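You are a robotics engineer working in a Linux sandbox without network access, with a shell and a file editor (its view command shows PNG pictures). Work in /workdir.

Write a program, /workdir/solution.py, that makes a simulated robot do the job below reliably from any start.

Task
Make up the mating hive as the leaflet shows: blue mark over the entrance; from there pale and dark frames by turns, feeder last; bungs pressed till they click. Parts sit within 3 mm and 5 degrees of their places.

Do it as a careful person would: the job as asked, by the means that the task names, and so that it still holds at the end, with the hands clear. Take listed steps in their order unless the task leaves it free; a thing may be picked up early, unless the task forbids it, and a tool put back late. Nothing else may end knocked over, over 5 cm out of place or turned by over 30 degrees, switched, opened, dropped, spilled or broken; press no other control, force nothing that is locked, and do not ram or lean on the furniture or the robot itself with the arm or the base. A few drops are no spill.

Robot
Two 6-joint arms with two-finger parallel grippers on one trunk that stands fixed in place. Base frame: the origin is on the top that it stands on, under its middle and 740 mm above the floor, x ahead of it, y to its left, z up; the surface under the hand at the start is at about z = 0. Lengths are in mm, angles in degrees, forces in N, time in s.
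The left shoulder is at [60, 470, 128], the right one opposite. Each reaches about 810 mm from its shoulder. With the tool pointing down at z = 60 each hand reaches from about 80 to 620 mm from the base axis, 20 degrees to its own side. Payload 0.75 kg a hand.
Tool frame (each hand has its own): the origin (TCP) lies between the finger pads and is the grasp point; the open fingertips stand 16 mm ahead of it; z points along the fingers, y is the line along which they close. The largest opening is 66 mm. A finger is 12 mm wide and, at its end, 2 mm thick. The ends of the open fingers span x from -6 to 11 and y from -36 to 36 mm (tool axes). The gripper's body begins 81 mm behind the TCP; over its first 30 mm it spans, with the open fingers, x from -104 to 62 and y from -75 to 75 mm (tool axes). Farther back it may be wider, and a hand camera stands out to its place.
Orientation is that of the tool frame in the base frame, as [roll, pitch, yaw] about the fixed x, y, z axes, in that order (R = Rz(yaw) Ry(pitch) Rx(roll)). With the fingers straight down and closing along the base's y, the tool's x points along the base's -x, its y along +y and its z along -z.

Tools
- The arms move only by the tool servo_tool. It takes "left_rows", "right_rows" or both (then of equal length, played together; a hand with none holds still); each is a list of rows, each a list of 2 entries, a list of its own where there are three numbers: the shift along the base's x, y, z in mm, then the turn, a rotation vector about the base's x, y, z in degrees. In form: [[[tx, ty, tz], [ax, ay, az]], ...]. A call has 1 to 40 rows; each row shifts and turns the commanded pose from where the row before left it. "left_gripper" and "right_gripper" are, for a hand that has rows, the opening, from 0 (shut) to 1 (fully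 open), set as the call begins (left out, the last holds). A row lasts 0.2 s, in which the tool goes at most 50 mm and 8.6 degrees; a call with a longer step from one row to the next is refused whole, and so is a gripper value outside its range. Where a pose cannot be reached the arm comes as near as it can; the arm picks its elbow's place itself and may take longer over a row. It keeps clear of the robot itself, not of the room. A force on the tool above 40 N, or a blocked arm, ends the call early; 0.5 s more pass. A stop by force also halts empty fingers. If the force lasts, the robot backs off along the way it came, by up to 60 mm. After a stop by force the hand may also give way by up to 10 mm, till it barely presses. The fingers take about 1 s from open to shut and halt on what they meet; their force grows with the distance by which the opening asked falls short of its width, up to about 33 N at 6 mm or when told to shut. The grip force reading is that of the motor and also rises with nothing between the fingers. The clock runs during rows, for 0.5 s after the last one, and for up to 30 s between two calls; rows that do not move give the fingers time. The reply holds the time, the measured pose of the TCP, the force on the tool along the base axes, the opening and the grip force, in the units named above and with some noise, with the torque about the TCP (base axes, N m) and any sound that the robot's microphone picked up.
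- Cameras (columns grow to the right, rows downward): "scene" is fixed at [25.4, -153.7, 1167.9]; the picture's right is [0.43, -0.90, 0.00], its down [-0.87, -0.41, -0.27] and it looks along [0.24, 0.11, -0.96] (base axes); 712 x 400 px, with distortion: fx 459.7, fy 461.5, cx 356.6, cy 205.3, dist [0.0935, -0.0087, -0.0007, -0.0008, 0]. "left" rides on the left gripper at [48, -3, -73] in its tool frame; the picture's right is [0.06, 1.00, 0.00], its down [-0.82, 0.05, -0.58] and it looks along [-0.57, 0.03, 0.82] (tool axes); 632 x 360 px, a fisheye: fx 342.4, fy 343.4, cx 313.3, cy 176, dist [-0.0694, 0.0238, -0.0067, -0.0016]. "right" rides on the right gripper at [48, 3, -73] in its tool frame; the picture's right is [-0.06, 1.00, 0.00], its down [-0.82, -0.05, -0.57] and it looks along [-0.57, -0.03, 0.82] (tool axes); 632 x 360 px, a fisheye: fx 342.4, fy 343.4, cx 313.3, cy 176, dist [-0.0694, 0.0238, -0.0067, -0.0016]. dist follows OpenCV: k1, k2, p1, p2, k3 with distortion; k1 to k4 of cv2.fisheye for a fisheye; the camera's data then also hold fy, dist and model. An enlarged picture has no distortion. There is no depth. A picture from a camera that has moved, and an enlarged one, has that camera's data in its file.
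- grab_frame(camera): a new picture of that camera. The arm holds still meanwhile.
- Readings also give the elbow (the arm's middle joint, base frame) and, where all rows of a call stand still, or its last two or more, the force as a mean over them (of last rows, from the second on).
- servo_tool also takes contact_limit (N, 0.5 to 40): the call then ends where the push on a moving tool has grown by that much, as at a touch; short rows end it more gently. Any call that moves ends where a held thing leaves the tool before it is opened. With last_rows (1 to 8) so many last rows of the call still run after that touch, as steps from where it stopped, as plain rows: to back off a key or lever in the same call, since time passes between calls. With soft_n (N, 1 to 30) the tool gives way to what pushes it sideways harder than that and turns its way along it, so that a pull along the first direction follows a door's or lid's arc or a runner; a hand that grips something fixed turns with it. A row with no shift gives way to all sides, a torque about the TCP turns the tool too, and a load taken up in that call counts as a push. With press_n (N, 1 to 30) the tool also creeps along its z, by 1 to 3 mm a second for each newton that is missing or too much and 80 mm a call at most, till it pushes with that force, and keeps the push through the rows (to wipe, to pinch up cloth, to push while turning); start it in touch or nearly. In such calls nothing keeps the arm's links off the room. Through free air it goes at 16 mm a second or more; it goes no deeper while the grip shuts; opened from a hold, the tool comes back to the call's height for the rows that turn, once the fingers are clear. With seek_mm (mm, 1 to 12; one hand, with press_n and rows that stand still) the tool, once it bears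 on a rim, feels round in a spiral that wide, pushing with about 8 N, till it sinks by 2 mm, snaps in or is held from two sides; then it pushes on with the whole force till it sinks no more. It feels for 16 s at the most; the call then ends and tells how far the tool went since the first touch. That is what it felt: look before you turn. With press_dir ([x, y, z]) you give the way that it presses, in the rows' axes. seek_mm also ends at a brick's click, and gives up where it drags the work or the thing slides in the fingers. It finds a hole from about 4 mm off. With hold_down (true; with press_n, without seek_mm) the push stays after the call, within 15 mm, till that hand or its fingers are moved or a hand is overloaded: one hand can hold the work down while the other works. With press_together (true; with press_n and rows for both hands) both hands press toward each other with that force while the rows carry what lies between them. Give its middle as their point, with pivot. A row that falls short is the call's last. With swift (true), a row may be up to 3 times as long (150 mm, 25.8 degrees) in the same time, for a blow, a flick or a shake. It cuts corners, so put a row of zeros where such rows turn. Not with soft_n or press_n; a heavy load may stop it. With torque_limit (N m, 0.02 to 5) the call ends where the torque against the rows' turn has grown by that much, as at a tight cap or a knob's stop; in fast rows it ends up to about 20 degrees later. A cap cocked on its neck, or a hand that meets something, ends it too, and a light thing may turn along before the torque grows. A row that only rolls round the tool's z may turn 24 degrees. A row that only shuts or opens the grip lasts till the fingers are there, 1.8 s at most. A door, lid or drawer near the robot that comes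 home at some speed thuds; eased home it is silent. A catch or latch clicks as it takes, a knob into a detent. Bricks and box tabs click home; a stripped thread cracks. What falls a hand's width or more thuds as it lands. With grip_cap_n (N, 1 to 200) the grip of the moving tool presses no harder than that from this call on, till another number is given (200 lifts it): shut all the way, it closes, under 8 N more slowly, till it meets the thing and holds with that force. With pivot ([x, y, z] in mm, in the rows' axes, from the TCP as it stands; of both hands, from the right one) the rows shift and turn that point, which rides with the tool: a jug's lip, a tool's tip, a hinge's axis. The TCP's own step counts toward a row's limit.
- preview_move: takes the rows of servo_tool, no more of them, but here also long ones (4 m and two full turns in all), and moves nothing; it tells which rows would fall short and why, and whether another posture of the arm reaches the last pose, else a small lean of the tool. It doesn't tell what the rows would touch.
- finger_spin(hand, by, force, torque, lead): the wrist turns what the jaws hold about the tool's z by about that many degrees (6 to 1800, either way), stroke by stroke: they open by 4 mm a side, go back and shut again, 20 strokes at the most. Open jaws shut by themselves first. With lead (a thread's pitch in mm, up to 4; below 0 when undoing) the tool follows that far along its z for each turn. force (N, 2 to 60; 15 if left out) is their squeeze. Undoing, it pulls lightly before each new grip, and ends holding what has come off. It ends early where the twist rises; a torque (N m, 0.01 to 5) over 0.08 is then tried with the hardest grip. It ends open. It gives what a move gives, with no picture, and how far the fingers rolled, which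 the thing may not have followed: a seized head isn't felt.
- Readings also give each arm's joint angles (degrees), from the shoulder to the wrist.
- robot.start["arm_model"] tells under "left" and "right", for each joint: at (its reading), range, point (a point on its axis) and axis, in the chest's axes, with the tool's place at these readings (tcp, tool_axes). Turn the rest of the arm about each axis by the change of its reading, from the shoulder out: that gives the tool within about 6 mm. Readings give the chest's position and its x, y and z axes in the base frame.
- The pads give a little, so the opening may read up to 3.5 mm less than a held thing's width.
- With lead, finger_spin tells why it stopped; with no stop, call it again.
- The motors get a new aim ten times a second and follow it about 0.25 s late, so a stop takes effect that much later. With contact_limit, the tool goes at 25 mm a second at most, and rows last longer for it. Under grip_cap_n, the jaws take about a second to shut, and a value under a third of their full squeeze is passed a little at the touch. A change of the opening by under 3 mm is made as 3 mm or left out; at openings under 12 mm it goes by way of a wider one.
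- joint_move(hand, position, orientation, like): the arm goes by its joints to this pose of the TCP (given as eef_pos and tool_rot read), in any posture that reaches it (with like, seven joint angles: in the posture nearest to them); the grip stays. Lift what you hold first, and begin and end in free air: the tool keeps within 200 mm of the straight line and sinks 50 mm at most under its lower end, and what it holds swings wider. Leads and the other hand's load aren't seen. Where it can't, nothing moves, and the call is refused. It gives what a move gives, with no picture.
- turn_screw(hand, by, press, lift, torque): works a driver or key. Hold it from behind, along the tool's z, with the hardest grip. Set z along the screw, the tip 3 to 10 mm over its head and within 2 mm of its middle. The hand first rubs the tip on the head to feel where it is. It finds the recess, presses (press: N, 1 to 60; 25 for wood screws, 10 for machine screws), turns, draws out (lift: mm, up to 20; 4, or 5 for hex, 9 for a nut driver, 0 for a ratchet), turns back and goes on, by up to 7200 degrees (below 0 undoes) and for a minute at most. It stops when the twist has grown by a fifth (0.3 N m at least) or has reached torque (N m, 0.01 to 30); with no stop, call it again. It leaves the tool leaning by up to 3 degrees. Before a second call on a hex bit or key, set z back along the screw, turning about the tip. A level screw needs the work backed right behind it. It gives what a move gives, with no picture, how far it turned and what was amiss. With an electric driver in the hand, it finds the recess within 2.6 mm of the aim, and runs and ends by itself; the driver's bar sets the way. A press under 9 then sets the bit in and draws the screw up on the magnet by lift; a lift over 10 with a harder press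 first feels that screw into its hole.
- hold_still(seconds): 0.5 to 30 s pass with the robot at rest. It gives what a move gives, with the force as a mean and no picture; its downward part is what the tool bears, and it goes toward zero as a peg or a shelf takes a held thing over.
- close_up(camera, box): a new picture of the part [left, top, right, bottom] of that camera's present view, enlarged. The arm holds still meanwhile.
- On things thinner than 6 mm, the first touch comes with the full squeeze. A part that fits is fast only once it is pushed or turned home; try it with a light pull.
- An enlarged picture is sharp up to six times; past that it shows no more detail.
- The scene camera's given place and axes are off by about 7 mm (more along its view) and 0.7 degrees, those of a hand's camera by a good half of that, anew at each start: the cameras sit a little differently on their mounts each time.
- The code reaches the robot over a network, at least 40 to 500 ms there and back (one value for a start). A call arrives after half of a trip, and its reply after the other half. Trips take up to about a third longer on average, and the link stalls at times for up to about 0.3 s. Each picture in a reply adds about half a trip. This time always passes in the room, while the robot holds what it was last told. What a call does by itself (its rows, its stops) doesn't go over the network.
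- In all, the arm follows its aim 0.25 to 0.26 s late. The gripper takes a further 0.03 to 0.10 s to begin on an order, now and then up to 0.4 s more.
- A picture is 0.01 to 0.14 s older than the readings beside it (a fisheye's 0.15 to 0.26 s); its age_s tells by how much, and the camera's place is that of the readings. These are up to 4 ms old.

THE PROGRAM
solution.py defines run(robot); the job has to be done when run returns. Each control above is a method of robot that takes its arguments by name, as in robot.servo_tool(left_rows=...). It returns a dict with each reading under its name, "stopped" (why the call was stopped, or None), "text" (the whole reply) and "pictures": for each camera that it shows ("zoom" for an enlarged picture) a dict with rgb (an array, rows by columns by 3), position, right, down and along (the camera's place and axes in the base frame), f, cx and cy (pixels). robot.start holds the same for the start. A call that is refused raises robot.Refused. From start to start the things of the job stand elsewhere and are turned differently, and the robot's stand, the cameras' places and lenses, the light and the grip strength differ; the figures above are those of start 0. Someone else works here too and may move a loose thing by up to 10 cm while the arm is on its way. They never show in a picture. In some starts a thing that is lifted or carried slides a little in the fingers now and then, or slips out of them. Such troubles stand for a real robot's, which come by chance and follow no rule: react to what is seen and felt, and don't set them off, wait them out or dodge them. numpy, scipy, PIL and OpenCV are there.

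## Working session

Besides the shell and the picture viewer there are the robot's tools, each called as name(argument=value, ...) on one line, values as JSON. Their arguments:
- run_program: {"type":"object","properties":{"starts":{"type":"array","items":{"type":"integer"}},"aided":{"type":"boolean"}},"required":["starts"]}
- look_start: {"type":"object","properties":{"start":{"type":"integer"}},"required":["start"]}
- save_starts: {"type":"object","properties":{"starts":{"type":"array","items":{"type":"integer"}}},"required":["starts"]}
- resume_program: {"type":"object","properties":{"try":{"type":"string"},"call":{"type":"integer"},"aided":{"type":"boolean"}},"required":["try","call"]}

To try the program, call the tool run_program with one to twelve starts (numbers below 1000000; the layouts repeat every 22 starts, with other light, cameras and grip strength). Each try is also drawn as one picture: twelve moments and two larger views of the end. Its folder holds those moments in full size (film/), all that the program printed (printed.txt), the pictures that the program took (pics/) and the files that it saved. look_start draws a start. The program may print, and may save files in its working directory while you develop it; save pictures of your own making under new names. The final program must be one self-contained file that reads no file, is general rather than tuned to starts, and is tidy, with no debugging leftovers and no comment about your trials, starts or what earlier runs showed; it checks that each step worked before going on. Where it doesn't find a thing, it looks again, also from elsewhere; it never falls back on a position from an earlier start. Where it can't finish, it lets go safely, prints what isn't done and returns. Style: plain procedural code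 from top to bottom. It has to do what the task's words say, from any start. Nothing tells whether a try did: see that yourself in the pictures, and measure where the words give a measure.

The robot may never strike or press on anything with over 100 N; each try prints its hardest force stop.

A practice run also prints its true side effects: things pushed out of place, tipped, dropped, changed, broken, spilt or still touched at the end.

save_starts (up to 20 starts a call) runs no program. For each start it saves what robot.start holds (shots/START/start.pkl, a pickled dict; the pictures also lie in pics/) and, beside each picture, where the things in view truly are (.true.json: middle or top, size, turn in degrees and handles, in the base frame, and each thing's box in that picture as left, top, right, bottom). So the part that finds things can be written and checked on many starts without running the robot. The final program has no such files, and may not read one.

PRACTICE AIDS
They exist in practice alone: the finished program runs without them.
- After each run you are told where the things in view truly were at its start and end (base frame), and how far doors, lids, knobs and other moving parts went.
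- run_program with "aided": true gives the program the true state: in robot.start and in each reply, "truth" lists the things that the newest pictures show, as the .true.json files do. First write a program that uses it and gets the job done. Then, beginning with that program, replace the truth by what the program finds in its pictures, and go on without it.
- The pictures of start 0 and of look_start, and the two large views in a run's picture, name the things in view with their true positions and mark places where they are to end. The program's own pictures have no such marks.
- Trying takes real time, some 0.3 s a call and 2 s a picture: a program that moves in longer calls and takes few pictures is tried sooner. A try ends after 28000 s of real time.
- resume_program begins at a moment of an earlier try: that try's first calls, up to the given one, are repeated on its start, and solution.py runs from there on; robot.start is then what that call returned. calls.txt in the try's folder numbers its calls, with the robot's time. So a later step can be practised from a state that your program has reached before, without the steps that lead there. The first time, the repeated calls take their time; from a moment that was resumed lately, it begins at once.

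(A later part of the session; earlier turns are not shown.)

```bash
cd /workdir; cat src/a_poses.py src/b_shapes.py src/c_arms.py src/e_parts.py
```

```text
from contextlib import suppress
from functools import cache
from itertools import product
from types import SimpleNamespace

import cv2
import numpy as np
from scipy.linalg import block_diag, eigvalsh
from scipy.optimize import linprog
from scipy.sparse.csgraph import dijkstra
from scipy.spatial import KDTree
from scipy.spatial.transform import Rotation

DEG = np.pi / 180


# ---------------------------------------------------------------------------
# Poses: 4 x 4 matrices in mm. A twist is a shift and a turn (radians) about a pose's own origin.
# ---------------------------------------------------------------------------

def pose(place=(0, 0, 0), turn=None):
    out = np.eye(4)
    out[:3, 3] = place
    if turn is not None:
        out[:3, :3] = turn
    return out


def spin(axis, degrees):
    """The turn about a base axis by one angle, or by each of many."""
    i, j = {"x": (1, 2), "y": (2, 0), "z": (0, 1)}[axis]
    out = np.zeros(np.shape(degrees) + (3, 3))
    out[..., 3 - i - j, 3 - i - j] = 1
    out[..., i, i] = out[..., j, j] = np.cos(degrees * DEG)
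    out[..., j, i] = np.sin(degrees * DEG)
    out[..., i, j] = -out[..., j, i]
    return out


def inverse(at):
    return pose(-at[:3, :3].T @ at[:3, 3], at[:3, :3].T)


def carry(at, points):
    return np.asarray(points, float) @ at[:3, :3].T + at[:3, 3]


def nudged(at, twist):
    return pose(at[:3, 3] + twist[:3], Rotation.from_rotvec(twist[3:]).as_matrix() @ at[:3, :3])


def many_nudged(at, twists):
    out = np.tile(np.eye(4), (len(twists), 1, 1))
    out[:, :3, :3] = Rotation.from_rotvec(twists[:, 3:]).as_matrix() @ at[:3, :3]
    out[:, :3, 3] = at[:3, 3] + twists[:, :3]
    return out


def shifted(at, by):
    return pose(at[:3, 3] + by, at[:3, :3])


def twist_to(goal, at):
    return np.r_[goal[:3, 3] - at[:3, 3], Rotation.from_matrix(goal[:3, :3] @ at[:3, :3].T).as_rotvec()]


def gap(one, other):
    """How far two poses are apart, in mm and in degrees."""
    twist = twist_to(one, other)
    return np.linalg.norm(twist[:3]), np.linalg.norm(twist[3:]) / DEG


def yaw_of(at):
    return np.arctan2(at[1, 0], at[0, 0]) / DEG


def unit(vectors):
    return vectors / np.maximum(np.linalg.norm(vectors, axis=-1, keepdims=True), 1e-12)


def spread(shift, turn):
    """Standard deviations of a twist from mm and degrees, each one number or three."""
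    return np.r_[np.broadcast_to(shift, 3), np.broadcast_to(turn, 3) * DEG]


# ---------------------------------------------------------------------------
# Shapes: unions of boxes (which may taper upward), with points along their visible edges.
# ---------------------------------------------------------------------------

FACES = [(0, 3, 2, 1), (4, 5, 6, 7), (0, 1, 5, 4), (1, 2, 6, 5), (2, 3, 7, 6), (3, 0, 4, 7)]
EDGES = [(0, 1, 0, 2), (1, 2, 0, 3), (2, 3, 0, 4), (3, 0, 0, 5), (4, 5, 1, 2), (5, 6, 1, 3),
         (6, 7, 1, 4), (7, 4, 1, 5), (0, 4, 2, 5), (1, 5, 2, 3), (2, 6, 3, 4), (3, 7, 4, 5)]


def box(x0, x1, y0, y1, z0, z1, taper=(0, 0, 0, 0)):
    """The eight corners of a box whose top is drawn in by taper at its x0, x1, y0 and y1 sides."""
    a, b, c, d = np.broadcast_to(taper, 4)
    return np.array([(x0, y0, z0), (x1, y0, z0), (x1, y1, z0), (x0, y1, z0), (x0 + a, y0 + c, z1),
                     (x1 - b, y0 + c, z1), (x1 - b, y1 - d, z1), (x0 + a, y1 - d, z1)], float)


def mirrored(solids, axes):
    for axis in axes:
        flip = np.where(np.arange(3) == "xyz".index(axis), -1, 1)
        solids = solids + [solid * flip for solid in solids]
    return solids


def planes_of(solids):
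    corners = np.array(solids)[:, FACES]
    normals = unit(np.cross(corners[:, :, 2] - corners[:, :, 0], corners[:, :, 3] - corners[:, :, 1]))
    outward = corners.mean(2) - np.array(solids).mean(1)[:, None]
    normals *= np.sign((normals * outward).sum(-1))[..., None]
    return np.concatenate([normals, -(normals * corners.mean(2)).sum(-1, keepdims=True)], -1)


def depth_in(planes, points):
    """How deep each point lies in the union of the solids; negative outside."""
    return -(planes[..., :3] @ points.T + planes[..., 3:]).max(1).min(0)


def shape(solids, rings=(), drums=(), pitch=5.0):
    """rings are circles (x, y, z, radius); drums are cylinders about z (radius, z0, z1)."""
    points, ways = [np.zeros((0, 3))], [np.zeros((0, 3))]
    planes = planes_of(solids) if solids else None
    for index, solid in enumerate(solids):
        for a, b, one, other in EDGES:
            length = np.linalg.norm(solid[b] - solid[a])
            if length < 3.5:
                continue
            count = max(2, int(round(length / pitch)))
            share = (np.arange(count) + 0.5) / count
            along = solid[a] + share[:, None] * (solid[b] - solid[a])
            first, second = planes[index, one, :3], planes[index, other, :3]
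            filled = sum(depth_in(planes, along + 0.3 * side) > 0 for side in (first - second, second - first, first + second))
            real = filled % 2 == 0
            points.append(along[real])
            ways.append(np.tile((solid[b] - solid[a]) / length, (real.sum(), 1)))
    solids, rings = list(solids), list(rings)
    for radius, z0, z1 in drums:
        rings += [(0, 0, z0, radius), (0, 0, z1, radius)]
        slab = box(-0.966 * radius, 0.966 * radius, -0.258 * radius, 0.258 * radius, z0, z1)
        solids += [slab @ spin("z", angle).T for angle in range(0, 180, 30)]
    for x, y, z, radius in rings:
        angle = np.arange(32) * np.pi / 16
        points.append(np.c_[x + radius * np.cos(angle), y + radius * np.sin(angle), np.full(32, z)])
        ways.append(np.c_[-np.sin(angle), np.cos(angle), np.zeros(32)])
    corners = np.concatenate(solids)
    return {"planes": planes_of(solids), "points": np.concatenate(points), "ways": np.concatenate(ways), "drums": drums,
            "corners": corners, "hull": np.concatenate(points + [corners]), "low": corners.min(0), "high": corners.max(0)}


def apart(ones, others, enough=30.0):
    """The least distance, up to enough, between two lists of shapes with their poses; negative where they overlap."""
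    least = enough
    for one, other in product(ones, others):
        for (form, at), (solid, solid_at) in ((one, other), (other, one)):
            into = inverse(solid_at) @ at
            corners = carry(into, form["corners"])
            if (corners.min(0) > solid["high"] + least).any() or (corners.max(0) < solid["low"] - least).any():
                break
            points = carry(into, form["hull"])
            points = points[((points > solid["low"] - max(least, 0)) & (points < solid["high"] + max(least, 0))).all(1)]
            least = min(least, -depth_in(solid["planes"], points).max(initial=-enough))
    return least


# ---------------------------------------------------------------------------
# The arms' kinematics. Joint angles are in degrees, and the left arm mirrors the right one.
# ---------------------------------------------------------------------------

OTHER = {"left": "right", "right": "left"}
MIRROR = {"left": -1, "right": 1}
UPPER_ARM, UPPER_ARM_BEND, FOREARM, WRIST_TO_TCP = np.hypot(60, 300), np.arctan2(60, 300), 300.0, 200.0
LINKS = ((0, 0, 0), (0, 0, 0), (60, 0, 300), (0, 0, FOREARM), (0, 0, 0), (0, 0, WRIST_TO_TCP))
JOINT_RANGE = np.array([[-175, 175], [-104, 70], [2, 178], [-175, 175], [-105, 126], [-175, 175]], float)


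def shoulder(hand):
    return np.array([60.0, -470.0 * MIRROR[hand], 128.0])


def chain(hand, joints):
    """The pose of each link; the last one is the tool's."""
    at, links = pose(shoulder(hand)), []
    for axis, angle, link in zip("zyyzyz", joints, LINKS):
        at = at @ pose(link, spin(axis, angle * (MIRROR[hand] if axis == "z" else 1)))
        links.append(at)
    return links


def jacobian(hand, joints, point):
    """The twist at a point of the tool for one degree of each joint."""
    links = np.array(chain(hand, joints))
    axes = np.where(np.array([axis == "z" for axis in "zyyzyz"])[:, None], MIRROR[hand] * links[:, :3, 2], links[:, :3, 1])
    return np.c_[np.cross(axes, point - links[:, :3, 3]), axes].T * DEG


def joints_for(hand, tools):
    """The joint angles (elbow up) for one or many tool poses, and the spare reach in mm, which is negative out of reach."""
    x, y, z = np.moveaxis(tools[..., :3, 3] - WRIST_TO_TCP * tools[..., :3, 2] - shoulder(hand), -1, 0)
    heading, far = np.arctan2(y, x), np.sqrt(x * x + y * y + z * z)
    bend = np.arccos(np.clip((far ** 2 - UPPER_ARM ** 2 - FOREARM ** 2) / (2 * UPPER_ARM * FOREARM), -1, 1))
    lean = np.arctan2(np.hypot(x, y), z) - np.arctan2(FOREARM * np.sin(bend), UPPER_ARM + FOREARM * np.cos(bend))
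    rest = spin("y", -(lean + bend) / DEG) @ spin("z", -heading / DEG) @ tools[..., :3, :3]
    sign = MIRROR[hand]
    joints = np.stack([sign * heading, lean - UPPER_ARM_BEND, bend + UPPER_ARM_BEND, sign * np.arctan2(rest[..., 1, 2], rest[..., 0, 2]),
                       np.arccos(np.clip(rest[..., 2, 2], -1, 1)), sign * np.arctan2(rest[..., 2, 1], -rest[..., 2, 0])], -1) / DEG
    leeway = np.minimum(joints - JOINT_RANGE[:, 0], JOINT_RANGE[:, 1] - joints).min(-1) - 5
    return joints, np.minimum.reduce([UPPER_ARM + FOREARM - far, 3 * leeway, 3 * (joints[..., 4] - 15), np.hypot(x, y) - 80])


def hand_turn(heading, lean=0.0):
    """The tool pointing down with its camera looking toward the heading, then leaning its fingers that way by lean."""
    return spin("z", heading) @ spin("y", -lean) @ np.diag([-1.0, 1, -1])


# ---------------------------------------------------------------------------
# Where a hand truly is. The readings are off by errors in the arm's base, its joints and its
# tool; these 18 numbers are learnt from sightings, in which the hand's camera finds its own pose.
# ---------------------------------------------------------------------------

ERROR_DOUBT = np.r_[spread((16, 16, 4), (0.4, 0.4, 1.3)), np.full(6, 3.0), spread(4, 0.5)]


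def base_error(arm):
    return nudged(np.eye(4), arm.errors[:6])


def hand_at(arm, joints=None):
    joints = arm.joints if joints is None else joints
    return base_error(arm) @ chain(arm.hand, joints + arm.errors[6:12])[-1] @ nudged(np.eye(4), arm.errors[12:])


def joints_to(arm, hands):
    """The readings at which the hand truly has these poses, and the spare reach."""
    joints, spare = joints_for(arm.hand, inverse(base_error(arm)) @ hands @ inverse(nudged(np.eye(4), arm.errors[12:])))
    return joints - arm.errors[6:12], spare


def error_slopes(arm, joints):
    """The camera's pose at these readings, and its twist for a unit of each error."""
    hand = hand_at(arm, joints)
    camera = hand @ arm.mount
    slopes = np.zeros((6, 18))
    slopes[:, 6:12] = jacobian(arm.hand, joints + arm.errors[6:12], carry(inverse(base_error(arm)), camera[:3, 3]))
    for first, frame in ((0, np.eye(4)), (12, hand)):
        slopes[:3, first:first + 3] = slopes[3:, first + 3:first + 6] = frame[:3, :3]
        slopes[:3, first + 3:first + 6] = np.cross(frame[:3, :3].T, camera[:3, 3] - frame[:3, 3]).T
    return camera, slopes


def learn_errors(arm):
    """Fits the errors to all sightings; the newest counts most, and one that disagrees with the rest counts little."""
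    for _ in range(5):
        normal, pull = np.diag(ERROR_DOUBT ** -2), -arm.errors * ERROR_DOUBT ** -2
        for age, (joints, seen, covariance) in enumerate(reversed(arm.sightings)):
            camera, slopes = error_slopes(arm, joints)
            miss = twist_to(seen, camera)
            weight = np.linalg.inv(covariance + np.diag(spread(0.2, 0.05) ** 2) * (16 if age else 1))
            weight /= 1 + (miss @ weight @ miss / 20 if age else 0)
            normal, pull = normal + slopes.T @ weight @ slopes, pull + slopes.T @ weight @ miss
        arm.errors = arm.errors + np.linalg.solve(normal, pull)
    arm.covariance = np.linalg.inv(normal)


# ---------------------------------------------------------------------------
# The kit. A part's origin is under the middle of its footprint, and its -x end is the entrance's.
# ---------------------------------------------------------------------------

RACK_Y, RACK_SLOTS, HIVE_SLOTS = -175.0, np.arange(-126, 127, 42.0), np.arange(-78, 79, 26.0)

RACK_WALLS = [side + (0, RACK_Y, 0) for side in mirrored([box(-145, 145, 53, 63, 9, 73.5)], "y")]
BOARD, RACK = shape([box(-160, 160, -440, 440, 0, 9)] + RACK_WALLS, pitch=7), shape(RACK_WALLS, pitch=20)
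FLOOR = shape([box(-119, 119, -65, 65, 0, 12), box(107, 119, -53, 53, 12, 26)] + mirrored(
    [box(-94, 119, 53, 65, 12, 26), box(-93.5, -88.5, 41, 53, 12, 21)]
    + [box(x - 6.1, x + 6.1, 40.3, 52.5, 12, 30.8) for x in (-68.3, 100.3)]
    + [box(x - 6.1, x + 6.1, 40.3, 52.5, 30.8, 37, 2.4) for x in (-68.3, 100.3)], "y"))
BLOCK = shape([box(-6, 6, -52, 52, 7, 14)] + mirrored([box(-6, 6, 12, 52, 0, 7)], "y"), pitch=2.5)
BODY = shape(mirrored([box(91, 103, -65, 65, 0, 100)], "x") + mirrored(
    [box(-91, 91, 53, 65, 0, 73), box(-91, 91, 60, 65, 73, 100)]
    + [box(x + 9.7, x + 16.3, 53, 60, 73, 82.5, 1.5) for x in HIVE_SLOTS[:-1]], "y"))
FRAME, FEEDER = (shape([box(-8.85, 8.85, -59, 59, 61, 69.6), box(-5.7, 5.7, -15.6, 15.6, 69.6, 85), box(-half, half, -48, 48, 2, 61)], pitch=4)
                 for half in (6.9, 8.8))
COVER = shape([box(-103, 103, -65, 65, 7, 13)] + mirrored([box(95, 103, -65, 65, 13, 35)], "x") + mirrored([box(-95, 95, 57, 65, 13, 35)], "y")
              + mirrored([box(80, 83, 50, 53, 0, 7)], "xy"), rings=[(62, 0, 13, 11.7), (-40, 0, 13, 7.8)])
ROOF_HANDLE = box(-44.5, 44.5, -9.5, 9.5, 25, 46)
ROOF = dict(shape([box(-111.5, 111.5, -73.5, 73.5, 0, 25, 0.8), ROOF_HANDLE]), planes=planes_of(
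    [box(-111, 111, -73, 73, 21, 25), ROOF_HANDLE] + mirrored([box(106, 111, -73, 73, 0, 21)], "x") + mirrored([box(-106, 106, 68, 73, 0, 21)], "y")))
BIG_BUNG = shape([], drums=[(11.5, 0, 6), (15.8, 6, 21.6)])
SMALL_BUNG = shape([], drums=[(7.5, 0, 6), (11.8, 6, 21.6)])

# What the hands keep clear of besides: the table, the leaflet behind the board, the camera's mast and the arms' feet.
TABLE = shape([box(-400, 1000, -900, 900, -50, 0)], pitch=900)
LEAFLET_ROOM = shape([box(172, 420, -330, 330, 0, 275, (95, 95, 0, 0))], pitch=25)
MAST = shape([box(-60, 90, -75, 75, 0, 30), box(-30, 70, -45, 45, 30, 700)], pitch=25)
ARM_FOOT = shape([], drums=[(104, 0, 30), (80, 30, 100), (60, 100, 170)])

# The arm's links, each in its own axes.
UPPER_ARM_LINK = shape([box(-30, 30, -35, 35, 0, 300), box(0, 90, -40, 40, 265, 335)], pitch=20)
FOREARM_LINK = shape([box(-30, 30, -35, 35, 0, 300)], pitch=20)
PALM = shape([box(-26, 40, -76, 76, -106, -80), box(20, 72, -16, 16, -102, -66), box(-105, -20, -25, 25, -145, -100),
              box(-40, 40, -40, 40, -235, -106)], pitch=10)
FINGERTIP = np.array([1.2, 0, 18.6])


@cache
def fingers(width):
    """Both fingers, this far open."""
    y = width / 2
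    return shape(mirrored([box(-16, 15, y, y + 16, -18, 18.6, (12, 8.6, 0, 14.4)), box(-28, 28, y, y + 27, -50, -18, (12, 13, 0, 11)),
                           box(-28, 28, y, y + 27, -80, -50)], "y"), pitch=4)


def finger_outline():
    """The edges by which the fully open fingers stand out in their own camera's picture."""
    corners = np.array(mirrored([box(-15.65, 14.1, 35.95, 48.9, -18.4, 18.65, (11.75, 7.95, -2.9, 14.3))], "y"))
    starts, ends = corners[:, [0, 2, 4]].reshape(-1, 1, 3), corners[:, [4, 6, 5]].reshape(-1, 1, 3)
    points = starts + np.linspace(0.05, 0.95, 14)[:, None] * (ends - starts)
    speck = shape([box(-1, 1, -1, 1, -200, -199)])
    return dict(speck, points=points.reshape(-1, 3), ways=np.broadcast_to(unit(ends - starts), points.shape).reshape(-1, 3))


def pinches(width, points, turn, leans, bite, cost=0.0):
    """Ways to hold a part: the hand's pose in the part's axes, the width between the fingers, and a cost."""
    turns = [turn @ hand_turn(0, lean) for lean in leans]
    return [(pose(point - way @ (FINGERTIP - (0, 0, bite)), way), width, cost) for point in np.array(points, float) for way in turns]


def kind(form, grasps, likenesses, rests, lift, mouth, rolls=()):
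    """A kind of part. It looks the same in so many turns about z, and rests in these turns. lift frees it from its place,
    and mouth is the height over its seat at which it may first touch. Close to a wall it may be taken askew by the rolls."""
    middle, alike = (form["low"] + form["high"]) / 2, [pose(turn=spin("z", 360 * i / likenesses)) for i in range(likenesses)]
    askew = [like @ pose(middle + (0, 0, abs(roll) / 7.5), spin("y", roll)) @ pose(-middle) for roll in rolls for like in alike]
    return SimpleNamespace(form=form, grasps=grasps, lift=lift, mouth=mouth, rests=rests, middle=middle,
                           likenesses=np.array(alike), takings=np.array(alike + askew))


UPRIGHT, ACROSS, BACK = np.eye(3), spin("z", 90), spin("z", 180)
LEANS, ALL_ROUND = np.arange(-45, 46, 5), np.r_[np.arange(-180, 180, 10), -135, -45, 45, 135]
KINDS = {
    "floor": kind(FLOOR, [], 1, [UPRIGHT], 0, 0),
    "block": kind(BLOCK, pinches(12, [(0, 0, 8)], ACROSS, ALL_ROUND, 4.5) + pinches(12, [(0, -25, 8), (0, 25, 8)], ACROSS, ALL_ROUND, 4.5, 1.5)
                  + pinches(14, [(0, -25, 7), (0, 25, 7)], spin("y", 90) @ ACROSS, ALL_ROUND, 1.5, 1.5),
                  2, [UPRIGHT, spin("x", 90), spin("y", 90), spin("y", -90), spin("x", 180)], 40, 16, (-15, -10, 10, 15)),
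    "body": kind(BODY, sum((pinches(5, [(0, -62.5, 92), (0, 62.5, 92)], turn, LEANS, 11) + pinches(12, [(-97, 0, 85), (97, 0, 85)], turn @ ACROSS, LEANS, 15, 1.5)
                            for turn in (UPRIGHT, BACK)), []), 1, [UPRIGHT], 25, 11),
    **{name: kind(form, pinches(31.6, [(0, 0, 79)], UPRIGHT, np.arange(-135, 136, 5), 5), 2, [UPRIGHT, spin("y", 90), spin("y", -90)], 97, 27)
       for name, form in (("frame", FRAME), ("feeder", FEEDER))},
    "cover": kind(COVER, sum((pinches(8, [(0, -61, 26)], turn, LEANS, 8) + pinches(8, [(0, 61, 26)], turn, LEANS, 8)
                              + pinches(8, [(-99, 0, 26), (99, 0, 26)], turn @ ACROSS, LEANS, 8, 1.0) for turn in (UPRIGHT, BACK)), []), 1, [UPRIGHT], 22, 8),
    "big bung": kind(BIG_BUNG, pinches(32, [(0, 0, 16)], UPRIGHT, ALL_ROUND, 4.5) + pinches(32, [(0, 0, 11.5)], UPRIGHT, ALL_ROUND, 3, 1.5), 12, [UPRIGHT, spin("y", 90), spin("y", 180)], 30, 8),
    "small bung": kind(SMALL_BUNG, pinches(24, [(0, 0, 16)], UPRIGHT, ALL_ROUND, 4.5) + pinches(24, [(0, 0, 11.5)], UPRIGHT, ALL_ROUND, 3, 1.5), 12, [UPRIGHT, spin("y", 90), spin("y", 180)], 30, 8),
    "roof": kind(ROOF, pinches(19, [(0, 0, 37)], UPRIGHT, LEANS, 8), 2, [UPRIGHT], 36, 21),
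}

# The leaflet's steps in their order: each part's kind and colour, what it sits on, and where.
STEPS = {
    "entrance block": ("block", "pale", "floor", (-80.5, 0, 12)),
    "body": ("body", "white", "floor", (16, 0, 26.5)),
    "feeder": ("feeder", "pink", "body", (HIVE_SLOTS[6], 0, 12)),
    **{f"dark frame {i + 1}": ("frame", "brown", "body", (x, 0, 12)) for i, x in enumerate(HIVE_SLOTS[1:6:2])},
    **{f"pale frame {i + 1}": ("frame", "pale", "body", (x, 0, 12)) for i, x in enumerate(HIVE_SLOTS[0:6:2])},
    "inner cover": ("cover", "pale", "body", (0, 0, 93)),
    "yellow bung": ("small bung", "yellow", "inner cover", (-40, 0, 7)),
    "red bung": ("big bung", "red", "inner cover", (62, 0, 7)),
    "roof": ("roof", "white", "body", (0, 0, 108.2)),
}
```

```bash
cd /workdir; cat src/d_vision.py src/f_motion.py
```

```text
# ---------------------------------------------------------------------------
# Pictures, and the fitting of shapes to their edges.
# ---------------------------------------------------------------------------

# Colours in a picture that is balanced on the board: R - G and G - B as shares of R + G + B,
# the leeway of each, and the R + G + B below which a pixel is too dim.
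BOARD_COLOUR = np.array([215, 195, 165])
COLOURS = {"white": (0.005, 0.005, 0.03, 0.04, 600), "pale": (0.025, 0.06, 0.045, 0.07, 620), "brown": (0.11, 0.07, 0.06, 0.045, 250),
           "pink": (0.18, 0.012, 0.11, 0.035, 300), "red": (0.42, 0.025, 0.29, 0.06, 130), "yellow": (0.065, 0.3, 0.085, 0.17, 260),
           "green": (-0.05, 0.08, 0.045, 0.05, 250), "blue": (-0.14, -0.25, 0.16, 0.17, 60)}


def to_pixels(view, points):
    """Pixels of points given in the camera's axes."""
    x, y, z = points[..., 0], points[..., 1], points[..., 2]
    if view["model"] == "fisheye":
        reach = np.maximum(np.hypot(x, y), 1e-9)
        angle = np.minimum(np.arctan2(reach, z), 1.3)
        scale = angle * np.polyval(np.r_[view["dist"][::-1], 1], angle ** 2) / reach
        x, y = x * scale, y * scale
    else:
        x, y = x / np.maximum(z, 1), y / np.maximum(z, 1)
        if view["model"] == "radial":
            k1, k2, p1, p2, _ = view["dist"]
            r2 = np.minimum(x * x + y * y, 2)
            grow = 1 + k1 * r2 + k2 * r2 * r2
            x, y = x * grow + 2 * p1 * x * y + p2 * (r2 + 2 * x * x), y * grow + p1 * (r2 + 2 * y * y) + 2 * p2 * x * y
    return np.stack([view["f"] * x + view["cx"], view["fy"] * y + view["cy"]], -1)


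def make_view(picture):
    """A picture with its lens, the place that the robot gives for its camera, and its colour gradients.

    Its screens are shapes that hide others and have their poses in the camera's axes."""
    view = {"model": picture.get("model", "plain"), "dist": np.array(picture.get("dist", np.zeros(5))), "f": picture["f"],
            "fy": picture.get("fy", picture["f"]), "cx": picture["cx"], "cy": picture["cy"]}
    axes = Rotation.from_matrix(np.c_[picture["right"], picture["down"], picture["along"]]).as_matrix()
    view["given"] = pose(picture["position"], axes)
    view["rgb"] = cv2.GaussianBlur(picture["rgb"].astype(np.float32), (0, 0), 0.7)
    view["gx"] = cv2.Scharr(view["rgb"], cv2.CV_32F, 1, 0, scale=1 / 32)
    view["gy"] = cv2.Scharr(view["rgb"], cv2.CV_32F, 0, 1, scale=1 / 32)
    view["size"], view["screens"] = np.array(picture["rgb"].shape[1::-1]), []
    view["balance"] = np.float32([1.2, 1.2, 1.2])
    return view


def sample(image, pixels):
    flat = pixels.reshape(-1, 2).astype(np.float32)
    padded = np.zeros((-(-len(flat) // 1000) * 1000 or 1000, 2), np.float32)
    padded[:len(flat)] = flat
    values = cv2.remap(image, padded.reshape(-1, 1000, 2), None, cv2.INTER_LINEAR, borderMode=cv2.BORDER_CONSTANT)
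    return values.reshape((-1,) + image.shape[2:])[:len(flat)].reshape(pixels.shape[:-1] + image.shape[2:])


def in_frame(view, pixels, margin=3):
    return ((pixels >= margin) & (pixels <= view["size"] - 1 - margin)).all(-1)


def tint(view, colour):
    """How like one of the COLOURS each pixel is, from 0 to 1."""
    redness, yellowness, red_leeway, yellow_leeway, bright = COLOURS[colour]
    red, green, blue = np.moveaxis(view["rgb"] * view["balance"], -1, 0)
    total = red + green + blue + 1
    off = (((red - green) / total - redness) / red_leeway) ** 2 + (((green - blue) / total - yellowness) / yellow_leeway) ** 2
    return (np.minimum(total / bright, 1) ** 3 / (1 + off ** 2)).astype(np.float32)


def hidden(eye, points, things):
    """Which points are screened from the eye by any of the things, each a shape and its pose."""
    out = np.zeros(len(points), bool)
    for form, at in things if len(points) else ():
        back = inverse(at)
        start, end = carry(back, points), carry(back, eye)
        run = end - start
        start = start + 0.5 * unit(run)
        with np.errstate(divide="ignore", invalid="ignore"):
            a, b = (form["low"] - start) / run, (form["high"] - start) / run
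            near = np.flatnonzero(~out & (np.maximum(np.minimum(a, b).max(1), 0) < np.minimum(np.maximum(a, b).min(1), 1)))
            normals, offsets = form["planes"][..., :3].reshape(-1, 3), form["planes"][..., 3].ravel()
            height = (start[near] @ normals.T + offsets + 0.05).reshape(len(near), len(form["planes"]), 6)
            rate = (run[near] @ normals.T + 1e-9).reshape(height.shape)
            cross = -height / rate
        enter = np.maximum(np.where(rate < 0, cross, -np.inf).max(2), 0)
        leave = np.minimum(np.where(rate > 0, cross, np.inf).min(2), 1)
        out[near] = (enter < leave).any(1)
    return out


def in_sight(view, camera, points, screens):
    """The pixels of points, and which of them the picture shows."""
    local = carry(inverse(camera), points)
    pixels = to_pixels(view, local)
    shown = (local[:, 2] > 20) & in_frame(view, pixels)
    shown[shown] = ~hidden(camera[:3, 3], points[shown], screens + [(form, camera @ at) for form, at in view["screens"]])
    return pixels, shown


def outline(view, camera, form, at, screens):
    """The points and directions, in the shape's own axes, of its edges that this picture can show."""
    points, ways = form["points"], form["ways"]
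    eye = carry(inverse(at), camera[:3, 3])
    for radius, z0, z1 in form["drums"]:
        side = np.arccos(min(radius / max(np.hypot(eye[0], eye[1]), 1e-6), 1))
        for angle in np.arctan2(eye[1], eye[0]) + np.array([side, -side]) if side > 0.5 else ():
            heights = np.linspace(z0, z1, 7)[1:-1]
            points = np.r_[points, np.c_[np.full(5, radius * np.cos(angle)), np.full(5, radius * np.sin(angle)), heights]]
            ways = np.r_[ways, np.tile([0, 0, 1.0], (5, 1))]
    kept = (np.abs((unit(points - eye) * ways).sum(1)) < 0.95) & in_sight(view, camera, carry(at, points), [(form, at)] + screens)[1]
    return points[kept], ways[kept]


def traces(view, seen_from, points, ways):
    """Where edge points fall in the picture, and the edges' normals there."""
    local = carry(seen_from, points)
    pixels = to_pixels(view, local)
    tangents = unit(to_pixels(view, local + 0.5 * ways @ seen_from[:3, :3].T) - pixels)
    return pixels, tangents[:, ::-1] * [1, -1]


def shares_of(points, ways, pixels, normals):
    """How much each edge point counts: half, where two edges fall together in the picture."""
    a, b = KDTree(pixels).query_pairs(7, output_type="ndarray").T
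    together = (np.abs(((pixels[a] - pixels[b]) * normals[a]).sum(1)) < 2) & (np.abs((normals[a] * normals[b]).sum(1)) > 0.98)
    twins = together & (np.linalg.norm(np.cross(points[a] - points[b], ways[a]), axis=1) > 2)
    return np.where(np.isin(np.arange(len(points)), np.r_[a[twins], b[twins]]), 0.5, 1)


def find_edges(view, pixels, normals, reach):
    """For each point, the three best edges of like direction across it: their offsets in pixels and their merits."""
    steps = np.arange(-reach - 1, reach + 2)
    tangents = normals[:, ::-1] * [1, -1]
    grid = pixels[:, None] + steps[:, None] * normals[:, None]
    gx, gy = (sum(sample(view[key], grid + side * tangents[:, None]) for side in (-1.5, 0, 1.5)) / 3 for key in ("gx", "gy"))
    across = np.linalg.norm(gx * normals[:, None, :1] + gy * normals[:, None, 1:], axis=2)
    along = np.linalg.norm(gx * tangents[:, None, :1] + gy * tangents[:, None, 1:], axis=2)
    before, middle, after = across[:, :-2], across[:, 1:-1], across[:, 2:]
    strength = np.maximum(middle - 2.0 * along[:, 1:-1] - 1.0, 0)
    merit = np.where((middle > before) & (middle >= after) & in_frame(view, grid[:, 1:-1], 2), strength / (strength + 4), 0)
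    offsets = steps[1:-1] + 0.5 * (before - after) / np.minimum(before - 2 * middle + after, -1e-6)
    best = np.argsort(-merit * np.exp(-0.5 * (steps[1:-1] / reach) ** 2), axis=1)[:, :3]
    return np.clip(np.take_along_axis(offsets, best, 1), -reach - 1, reach + 1), np.take_along_axis(merit, best, 1)


def doubt_of(at, shift, turn, pivot=None):
    """A doubt is six twists by which a pose may be off: here, mm along and degrees about the axes of a pivot."""
    pivot = pose(at[:3, 3]) if pivot is None else pivot
    axes = pivot[:3, :3]
    return np.block([[axes, np.cross(axes.T, at[:3, 3] - pivot[:3, 3]).T], [np.zeros((3, 3)), axes]]) * spread(shift, turn)


def item(at, doubt=None, form=None, seen=True):
    """A camera or a thing in a fit: its pose, its doubt (None: fixed), its shape, and whether its edges count."""
    return {"at": at, "guess": at, "doubt": doubt, "form": form, "seen": seen and form is not None}


def screens_for(items, name):
    return [(other["form"], other["at"]) for key, other in items.items() if key != name and other["form"] is not None]


def slopes(view, camera, at, points, normals):
    """For each edge point: its place, and how many pixels it moves across its edge for a millimetre along each base axis."""
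    places = carry(at, points)
    local = carry(inverse(camera), places)
    moved = to_pixels(view, local[:, None] + 0.1 * camera[:3, :3]) - to_pixels(view, local)[:, None]
    return places, 10 * (moved * normals[:, None]).sum(2)


def fit(shots, items, reaches=(10, 6, 4, 3)):
    """Moves the items so that their edges meet those in the shots, each a view and the name of its camera.

    Each item then holds its new pose, its covariance, and the share of its edges that was found ("score")."""
    free = [name for name, thing in items.items() if thing["doubt"] is not None]
    slot = {name: slice(6 * i, 6 * i + 6) for i, name in enumerate(free)}
    firmness = np.linalg.inv(block_diag(*[items[name]["doubt"] @ items[name]["doubt"].T for name in free]))
    for round_number, reach in enumerate(reaches):
        if round_number % 2 == 0:
            edges = [(view, camera, name, outline(view, items[camera]["at"], thing["form"], thing["at"], screens_for(items, name)))
                     for view, camera in shots for name, thing in items.items() if thing["seen"]]
        rows, offsets, merits, owners = [np.zeros((0, len(firmness)))], [np.zeros((0, 3))], [np.zeros((0, 3))], []
        shares = np.zeros(0)
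        for view, camera, name, (points, ways) in edges:
            if len(points):
                pixels, normals = traces(view, inverse(items[camera]["at"]) @ items[name]["at"], points, ways)
                places, slope = slopes(view, items[camera]["at"], items[name]["at"], points, normals)
                row = np.zeros((len(points), len(firmness)))
                for key, sign in ((name, 1), (camera, -1)):
                    if key in slot:
                        row[:, slot[key]] = sign * np.c_[slope, np.cross(places - items[key]["at"][:3, 3], slope)]
                offset, merit = find_edges(view, pixels, normals, reach)
                rows, offsets, merits = rows + [row], offsets + [offset], merits + [merit]
                owners += [(name, camera)] * len(points)
                shares = np.r_[shares, shares_of(points, ways, pixels, normals)]
        rows, offsets, merits = np.concatenate(rows), np.concatenate(offsets), np.concatenate(merits)
        pull = np.concatenate([twist_to(items[name]["guess"], items[name]["at"]) for name in free])
        step = np.zeros(len(firmness))
        for width in np.geomspace(reach / 2, max(reach / 4, 0.8), 5):
            likeness = merits * np.exp(-0.5 * ((offsets - (rows @ step)[:, None]) / width) ** 2)
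            weights = shares[:, None] * likeness / (likeness.sum(1, keepdims=True) + 0.25) / (width ** 2 + 1.5)
            normal = (rows.T * weights.sum(1)) @ rows + firmness
            step = np.linalg.solve(normal, rows.T @ (weights * offsets).sum(1) + firmness @ pull)
        for name in free:
            items[name]["at"] = nudged(items[name]["at"], step[slot[name]])
    found = shares * (merits * np.exp(-0.5 * (offsets - (rows @ step)[:, None]) ** 2)).max(1)
    covariance = np.linalg.inv(normal)
    for name, thing in items.items():
        own = np.array([name in owner for owner in owners], bool)
        thing["count"], thing["score"] = int(own.sum()), found[own].sum() / max(shares[own].sum(), 1)
        thing["covariance"] = covariance[slot[name], slot[name]] if name in slot else np.zeros((6, 6))
    return found.sum() - 0.2 * shares.sum() - 0.5 * (pull - step) @ firmness @ (pull - step)


def edge_distances(view):
    """For eight edge directions, each pixel's distance to the nearest edge of that direction, in eighths of a pixel."""
    if "distances" not in view:
        gx, gy = view["gx"], view["gy"]
        xx, yy, xy = (gx * gx).sum(2), (gy * gy).sum(2), (gx * gy).sum(2)
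        angle = 0.5 * np.arctan2(cv2.blur(2 * xy, (3, 3)), cv2.blur(xx - yy, (3, 3)))
        size = np.sqrt(xx + yy) * 8
        ridge = cv2.Canny((size * np.cos(angle)).astype(np.int16), (size * np.sin(angle)).astype(np.int16), 30, 50, L2gradient=True) > 0
        blanks = (~(ridge & (np.abs((angle / np.pi * 8 - k + 4) % 8 - 4) < 0.9)) for k in range(8))
        view["distances"] = [cv2.convertScaleAbs(np.minimum(cv2.distanceTransform(blank.astype(np.uint8), cv2.DIST_L2, 3), 31), alpha=8) for blank in blanks]
        view["nearness"] = {}
    return view["distances"]


def nearness(view, width):
    """Like edge_distances, as a reward that is the smaller the more such edges there are all around."""
    distances = edge_distances(view)
    if width not in view["nearness"]:
        bell = np.exp(-0.5 * (np.arange(256, dtype=np.float32) / 8 / width) ** 2)
        view["nearness"][width] = layers = np.empty((8, *distances[0].shape), np.float16)
        for layer, distance in zip(layers, distances):
            layer[:] = bell[distance] - 0.7 * cv2.blur(bell[distance], (12 * width + 9,) * 2)
    return view["nearness"][width]


def rewards(view, seen_from, points, ways, layers):
    """The mean reward of edge points for each of many poses in the camera's axes."""
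    turns = seen_from[:, :3, :3].transpose(0, 2, 1).astype(np.float32)
    local = points.astype(np.float32) @ turns + seen_from[:, None, :3, 3].astype(np.float32)
    pixels = to_pixels(view, local)
    tangents = to_pixels(view, local + ways.astype(np.float32) @ turns) - pixels
    layer = np.rint(np.arctan2(tangents[..., 1], tangents[..., 0]) / np.pi * 8 + 4).astype(int) % 8
    column, row = np.clip(np.rint(pixels), 0, view["size"] - 1).astype(int).transpose(2, 0, 1)
    return (layers[layer, row, column] * (in_frame(view, pixels) & (local[..., 2] > 20))).mean(1, np.float32)


def search(shots, items, name, tries=2500, keep=4):
    """The likeliest poses of one item (a camera or a thing) within its doubt, by a coarse match of edges."""
    random = np.random.default_rng(0)
    mover = items[name]
    groups = []
    for view, camera in shots:
        for key, thing in items.items():
            if thing["seen"] and name in (key, camera):
                points, ways = outline(view, items[camera]["at"], thing["form"], thing["at"], screens_for(items, key))
                if len(points):
                    groups.append((view, camera, key, points, ways))
    total = sum(len(group[3]) for group in groups)
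    if total < 8:
        return [mover["at"]]

    def judge(draws, width, budget):
        moved, value, stride = many_nudged(mover["at"], draws @ mover["doubt"].T), 0, max(1, total // budget)
        for view, camera, key, points, ways in groups:
            seen_from = np.linalg.inv(moved) @ items[key]["at"] if camera == name else inverse(items[camera]["at"]) @ moved
            value = value + rewards(view, seen_from, points[::stride], ways[::stride], nearness(view, width)) * len(points) / total
        return value - 0.003 * (draws ** 2).sum(1)

    draws = random.normal(size=(tries, 6))
    draws[0] = 0
    draws = draws[np.argsort(-judge(draws, 6, 120))[:20]]
    for width, scale in ((6, 0.25), (3, 0.15), (3, 0.1), (3, 0.06), (2, 0.04)):
        trials = draws[:, None] + random.normal(size=(len(draws), 40, 6)) * scale * random.random((1, 40, 1)) * 1.5
        trials[:, 0] = draws
        values = judge(trials.reshape(-1, 6), width, 200).reshape(len(draws), 40)
        draws = trials[np.arange(len(draws)), values.argmax(1)]
    chosen = []
    for draw in draws[np.argsort(-values.max(1))]:
        if len(chosen) < keep and all(np.linalg.norm(draw - other) > 0.3 for other in chosen):
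            chosen.append(draw)
    return list(many_nudged(mover["at"], np.array(chosen) @ mover["doubt"].T))


def best_fit(shots, items, name, starts, reaches=(8, 5, 3)):
    """Fits from each of several poses of one item, and keeps the best outcome."""
    outcomes = []
    for start in starts:
        trial = {key: dict(thing) for key, thing in items.items()}
        trial[name]["at"] = start
        outcomes.append((fit(shots, trial, reaches), trial))
    value, trial = max(outcomes, key=lambda outcome: outcome[0])
    for key in items:
        items[key].update(trial[key])
    return value


# ---------------------------------------------------------------------------
# Moving. Friction stops each joint short of its order, so the order leads the joint
# by an amount that is learnt for each of its two directions.
# ---------------------------------------------------------------------------

FULL_OPENING = 66.0
FRICTION_LEADS = ((-0.17, -2.1, -0.75, -0.2, -0.35, -0.2), (0.17, -0.1, 0.15, 0.2, 0.2, 0.2))
STIFFNESS = np.array([170, 225, 370, 67, 110, 30]) * 1000 * DEG ** 2


class Mishap(Exception):
    """A step did not go as planned; the parts have to be looked at again."""


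def read_tool(reply, hand):
    return pose(reply[hand + "_eef_pos"], Rotation.from_euler("xyz", reply[hand + "_tool_rot"], degrees=True).as_matrix())


def take_readings(job, reply):
    """Notes both arms' joints, refined by the finer reading of the tool's pose, the openings, and any click."""
    job.clicks += any(sound in str(reply.get("heard")) for sound in ("snap", "click"))
    for hand, arm in job.arms.items():
        joints = np.delete(np.array(reply[hand + "_joint angles"], float), 2)
        tool, grain = chain(hand, joints)[-1], spread(0.1, 0.1)
        slopes = jacobian(hand, joints, tool[:3, 3]) / grain[:, None]
        arm.joints = joints + np.linalg.solve(slopes.T @ slopes + 100 * np.eye(6), slopes.T @ (twist_to(read_tool(reply, hand), tool) / grain))
        arm.width = reply[hand + "_gripper_width"]
    return reply


def new_arm(hand):
    return SimpleNamespace(hand=hand, joints=None, order=None, lead=np.array(FRICTION_LEADS),
                           width=FULL_OPENING, errors=np.zeros(18), covariance=np.diag(ERROR_DOUBT ** 2), sightings=[],
                           given_mount=None, mount=None, lens=None, held=None, grip=None, held_width=None)


def sync_order(job, arm):
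    """Gives the arm a known order where it stands, which rows alone can't do."""
    order = arm.joints + np.mean(FRICTION_LEADS, 0)
    at = chain(arm.hand, order)[-1]
    angles = Rotation.from_matrix(at[:3, :3]).as_euler("xyz", degrees=True)
    take_readings(job, job.robot.joint_move(hand=arm.hand, position=list(at[:3, 3]), orientation=list(angles), like=list(np.insert(order, 2, 0))))
    arm.order, arm.lead = order, np.array(FRICTION_LEADS)


def send(job, arm, orders, **options):
    """Plays joint orders as rows of servo_tool, and returns the last reply."""
    tools = [chain(arm.hand, order)[-1] for order in [arm.order, *orders]]
    rows = []
    for twist in map(twist_to, tools[1:], tools):
        parts = int(max(np.linalg.norm(twist[:3]) / 48, np.linalg.norm(twist[3:]) / DEG / 8.3)) + 1
        rows += [[list(twist[:3] / parts), list(twist[3:] / DEG / parts)]] * parts
    for first in range(0, len(rows), 40):
        reply = take_readings(job, job.robot.servo_tool(**{arm.hand + "_rows": rows[first:first + 40]}, **options))
        if reply["stopped"]:
            arm.order = arm.joints
            raise Mishap(f"the {arm.hand} arm was stopped")
    arm.order = orders[-1]
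    return reply


def set_opening(job, arm, width):
    return send(job, arm, [arm.order], **{arm.hand + "_gripper": width / FULL_OPENING})


def drive(job, arm, path, pace=30.0, free=True, **options):
    """Follows a path of joints from rest to rest, at up to pace mm a row. In free air it also learns the leads."""
    path = np.array(path)
    tools = [chain(arm.hand, joints)[-1] for joints in path]
    lengths = np.cumsum([0] + [max(np.multiply(gap(a, b), (1, 5))) + 1e-6 for a, b in zip(tools, tools[1:])])
    share = np.linspace(0, 1, int(1.6 * lengths[-1] / pace) + 3)
    steps = np.stack([np.interp(lengths[-1] * (1 - np.cos(np.pi * share)) / 2, lengths, column) for column in path.T], 1)
    moving, onward = np.ptp(path, axis=0) > 0.04, np.diff(steps, axis=0) > 0
    leads = np.where(moving, np.where(onward, arm.lead[1], arm.lead[0]), arm.order - path[0])
    reply = send(job, arm, steps + np.r_[leads[:1], leads], **options)
    for joint in np.flatnonzero(moving & free):
        side = int(onward[-1, joint])
        change = 0.8 * (arm.order[joint] - arm.joints[joint] - arm.lead[side, joint])
        arm.lead[side, joint] += change
        arm.lead[1 - side, joint] += change * 0.7 * (lengths[-1] > 20)
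    return reply


def glide(job, arm, goal, pace=12.0, free=True):
    """Moves the hand along a straight line."""
    start = hand_at(arm)
    shares = np.linspace(0, 1, int(max(np.multiply(gap(goal, start), (1, 4))) / 10) + 2)
    path, spare = joints_to(arm, many_nudged(start, shares[:, None] * twist_to(goal, start)))
    if spare[1:].min() < -4 or np.abs(np.diff(path, axis=0)).max() > 30:
        raise Mishap(f"the {arm.hand} arm can't reach along its line")
    return drive(job, arm, path, pace, free)


def settle(job, arm, goal, point=FINGERTIP, within=(0.6, 0.6, 1.5), free=True):
    """Corrects the hand's pose until a point that rides with it is near enough to where it should be."""
    for _ in range(8):
        at = hand_at(arm)
        miss = np.abs(carry(at, point) - carry(goal, point))
        if (miss < within).all() and gap(at, goal)[1] < 0.6:
            return
        x, y, z = glide(job, arm, goal, 8, free)[arm.hand + "_force"]
        if max(np.hypot(x, y), z) > 22:
            raise Mishap(f"the {arm.hand} hand is held up")


def bear_down(job, arm, forces, point=FINGERTIP, drag=(0, 0)):
    """Pushes straight down with each force in turn, to just past a click. Each joint is ordered as far on as it yields.

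    The point of the hand that pushes is kept over one spot, which lies by drag beside the one where it begins."""
    start, clicks, since_click = carry(hand_at(arm), point), job.clicks, 0
    slopes = jacobian(arm.hand, arm.joints + arm.errors[6:12], carry(inverse(base_error(arm)), start))
    per_newton, per_mm, aside = -slopes[2] / STIFFNESS, np.linalg.pinv(slopes)[:, :2], np.zeros(2)
    ease = arm.joints + arm.lead.mean(0) + np.clip(20 * per_newton, -1, 1) * np.ptp(arm.lead, axis=0) / 2
    for force in forces:
        reply = send(job, arm, np.linspace(arm.order, ease + force * per_newton + per_mm @ aside, 3)[1:])
        since_click += job.clicks > clicks
        if since_click > 1 or reply[arm.hand + "_force"][2] > 36.5:
            break
        aside = np.clip(aside + 0.7 * ((start - carry(hand_at(arm), point))[:2] + drag), -7, 7)


def relax(job, arm):
    send(job, arm, np.linspace(arm.order, arm.joints + arm.lead.mean(0), 3)[1:])
```

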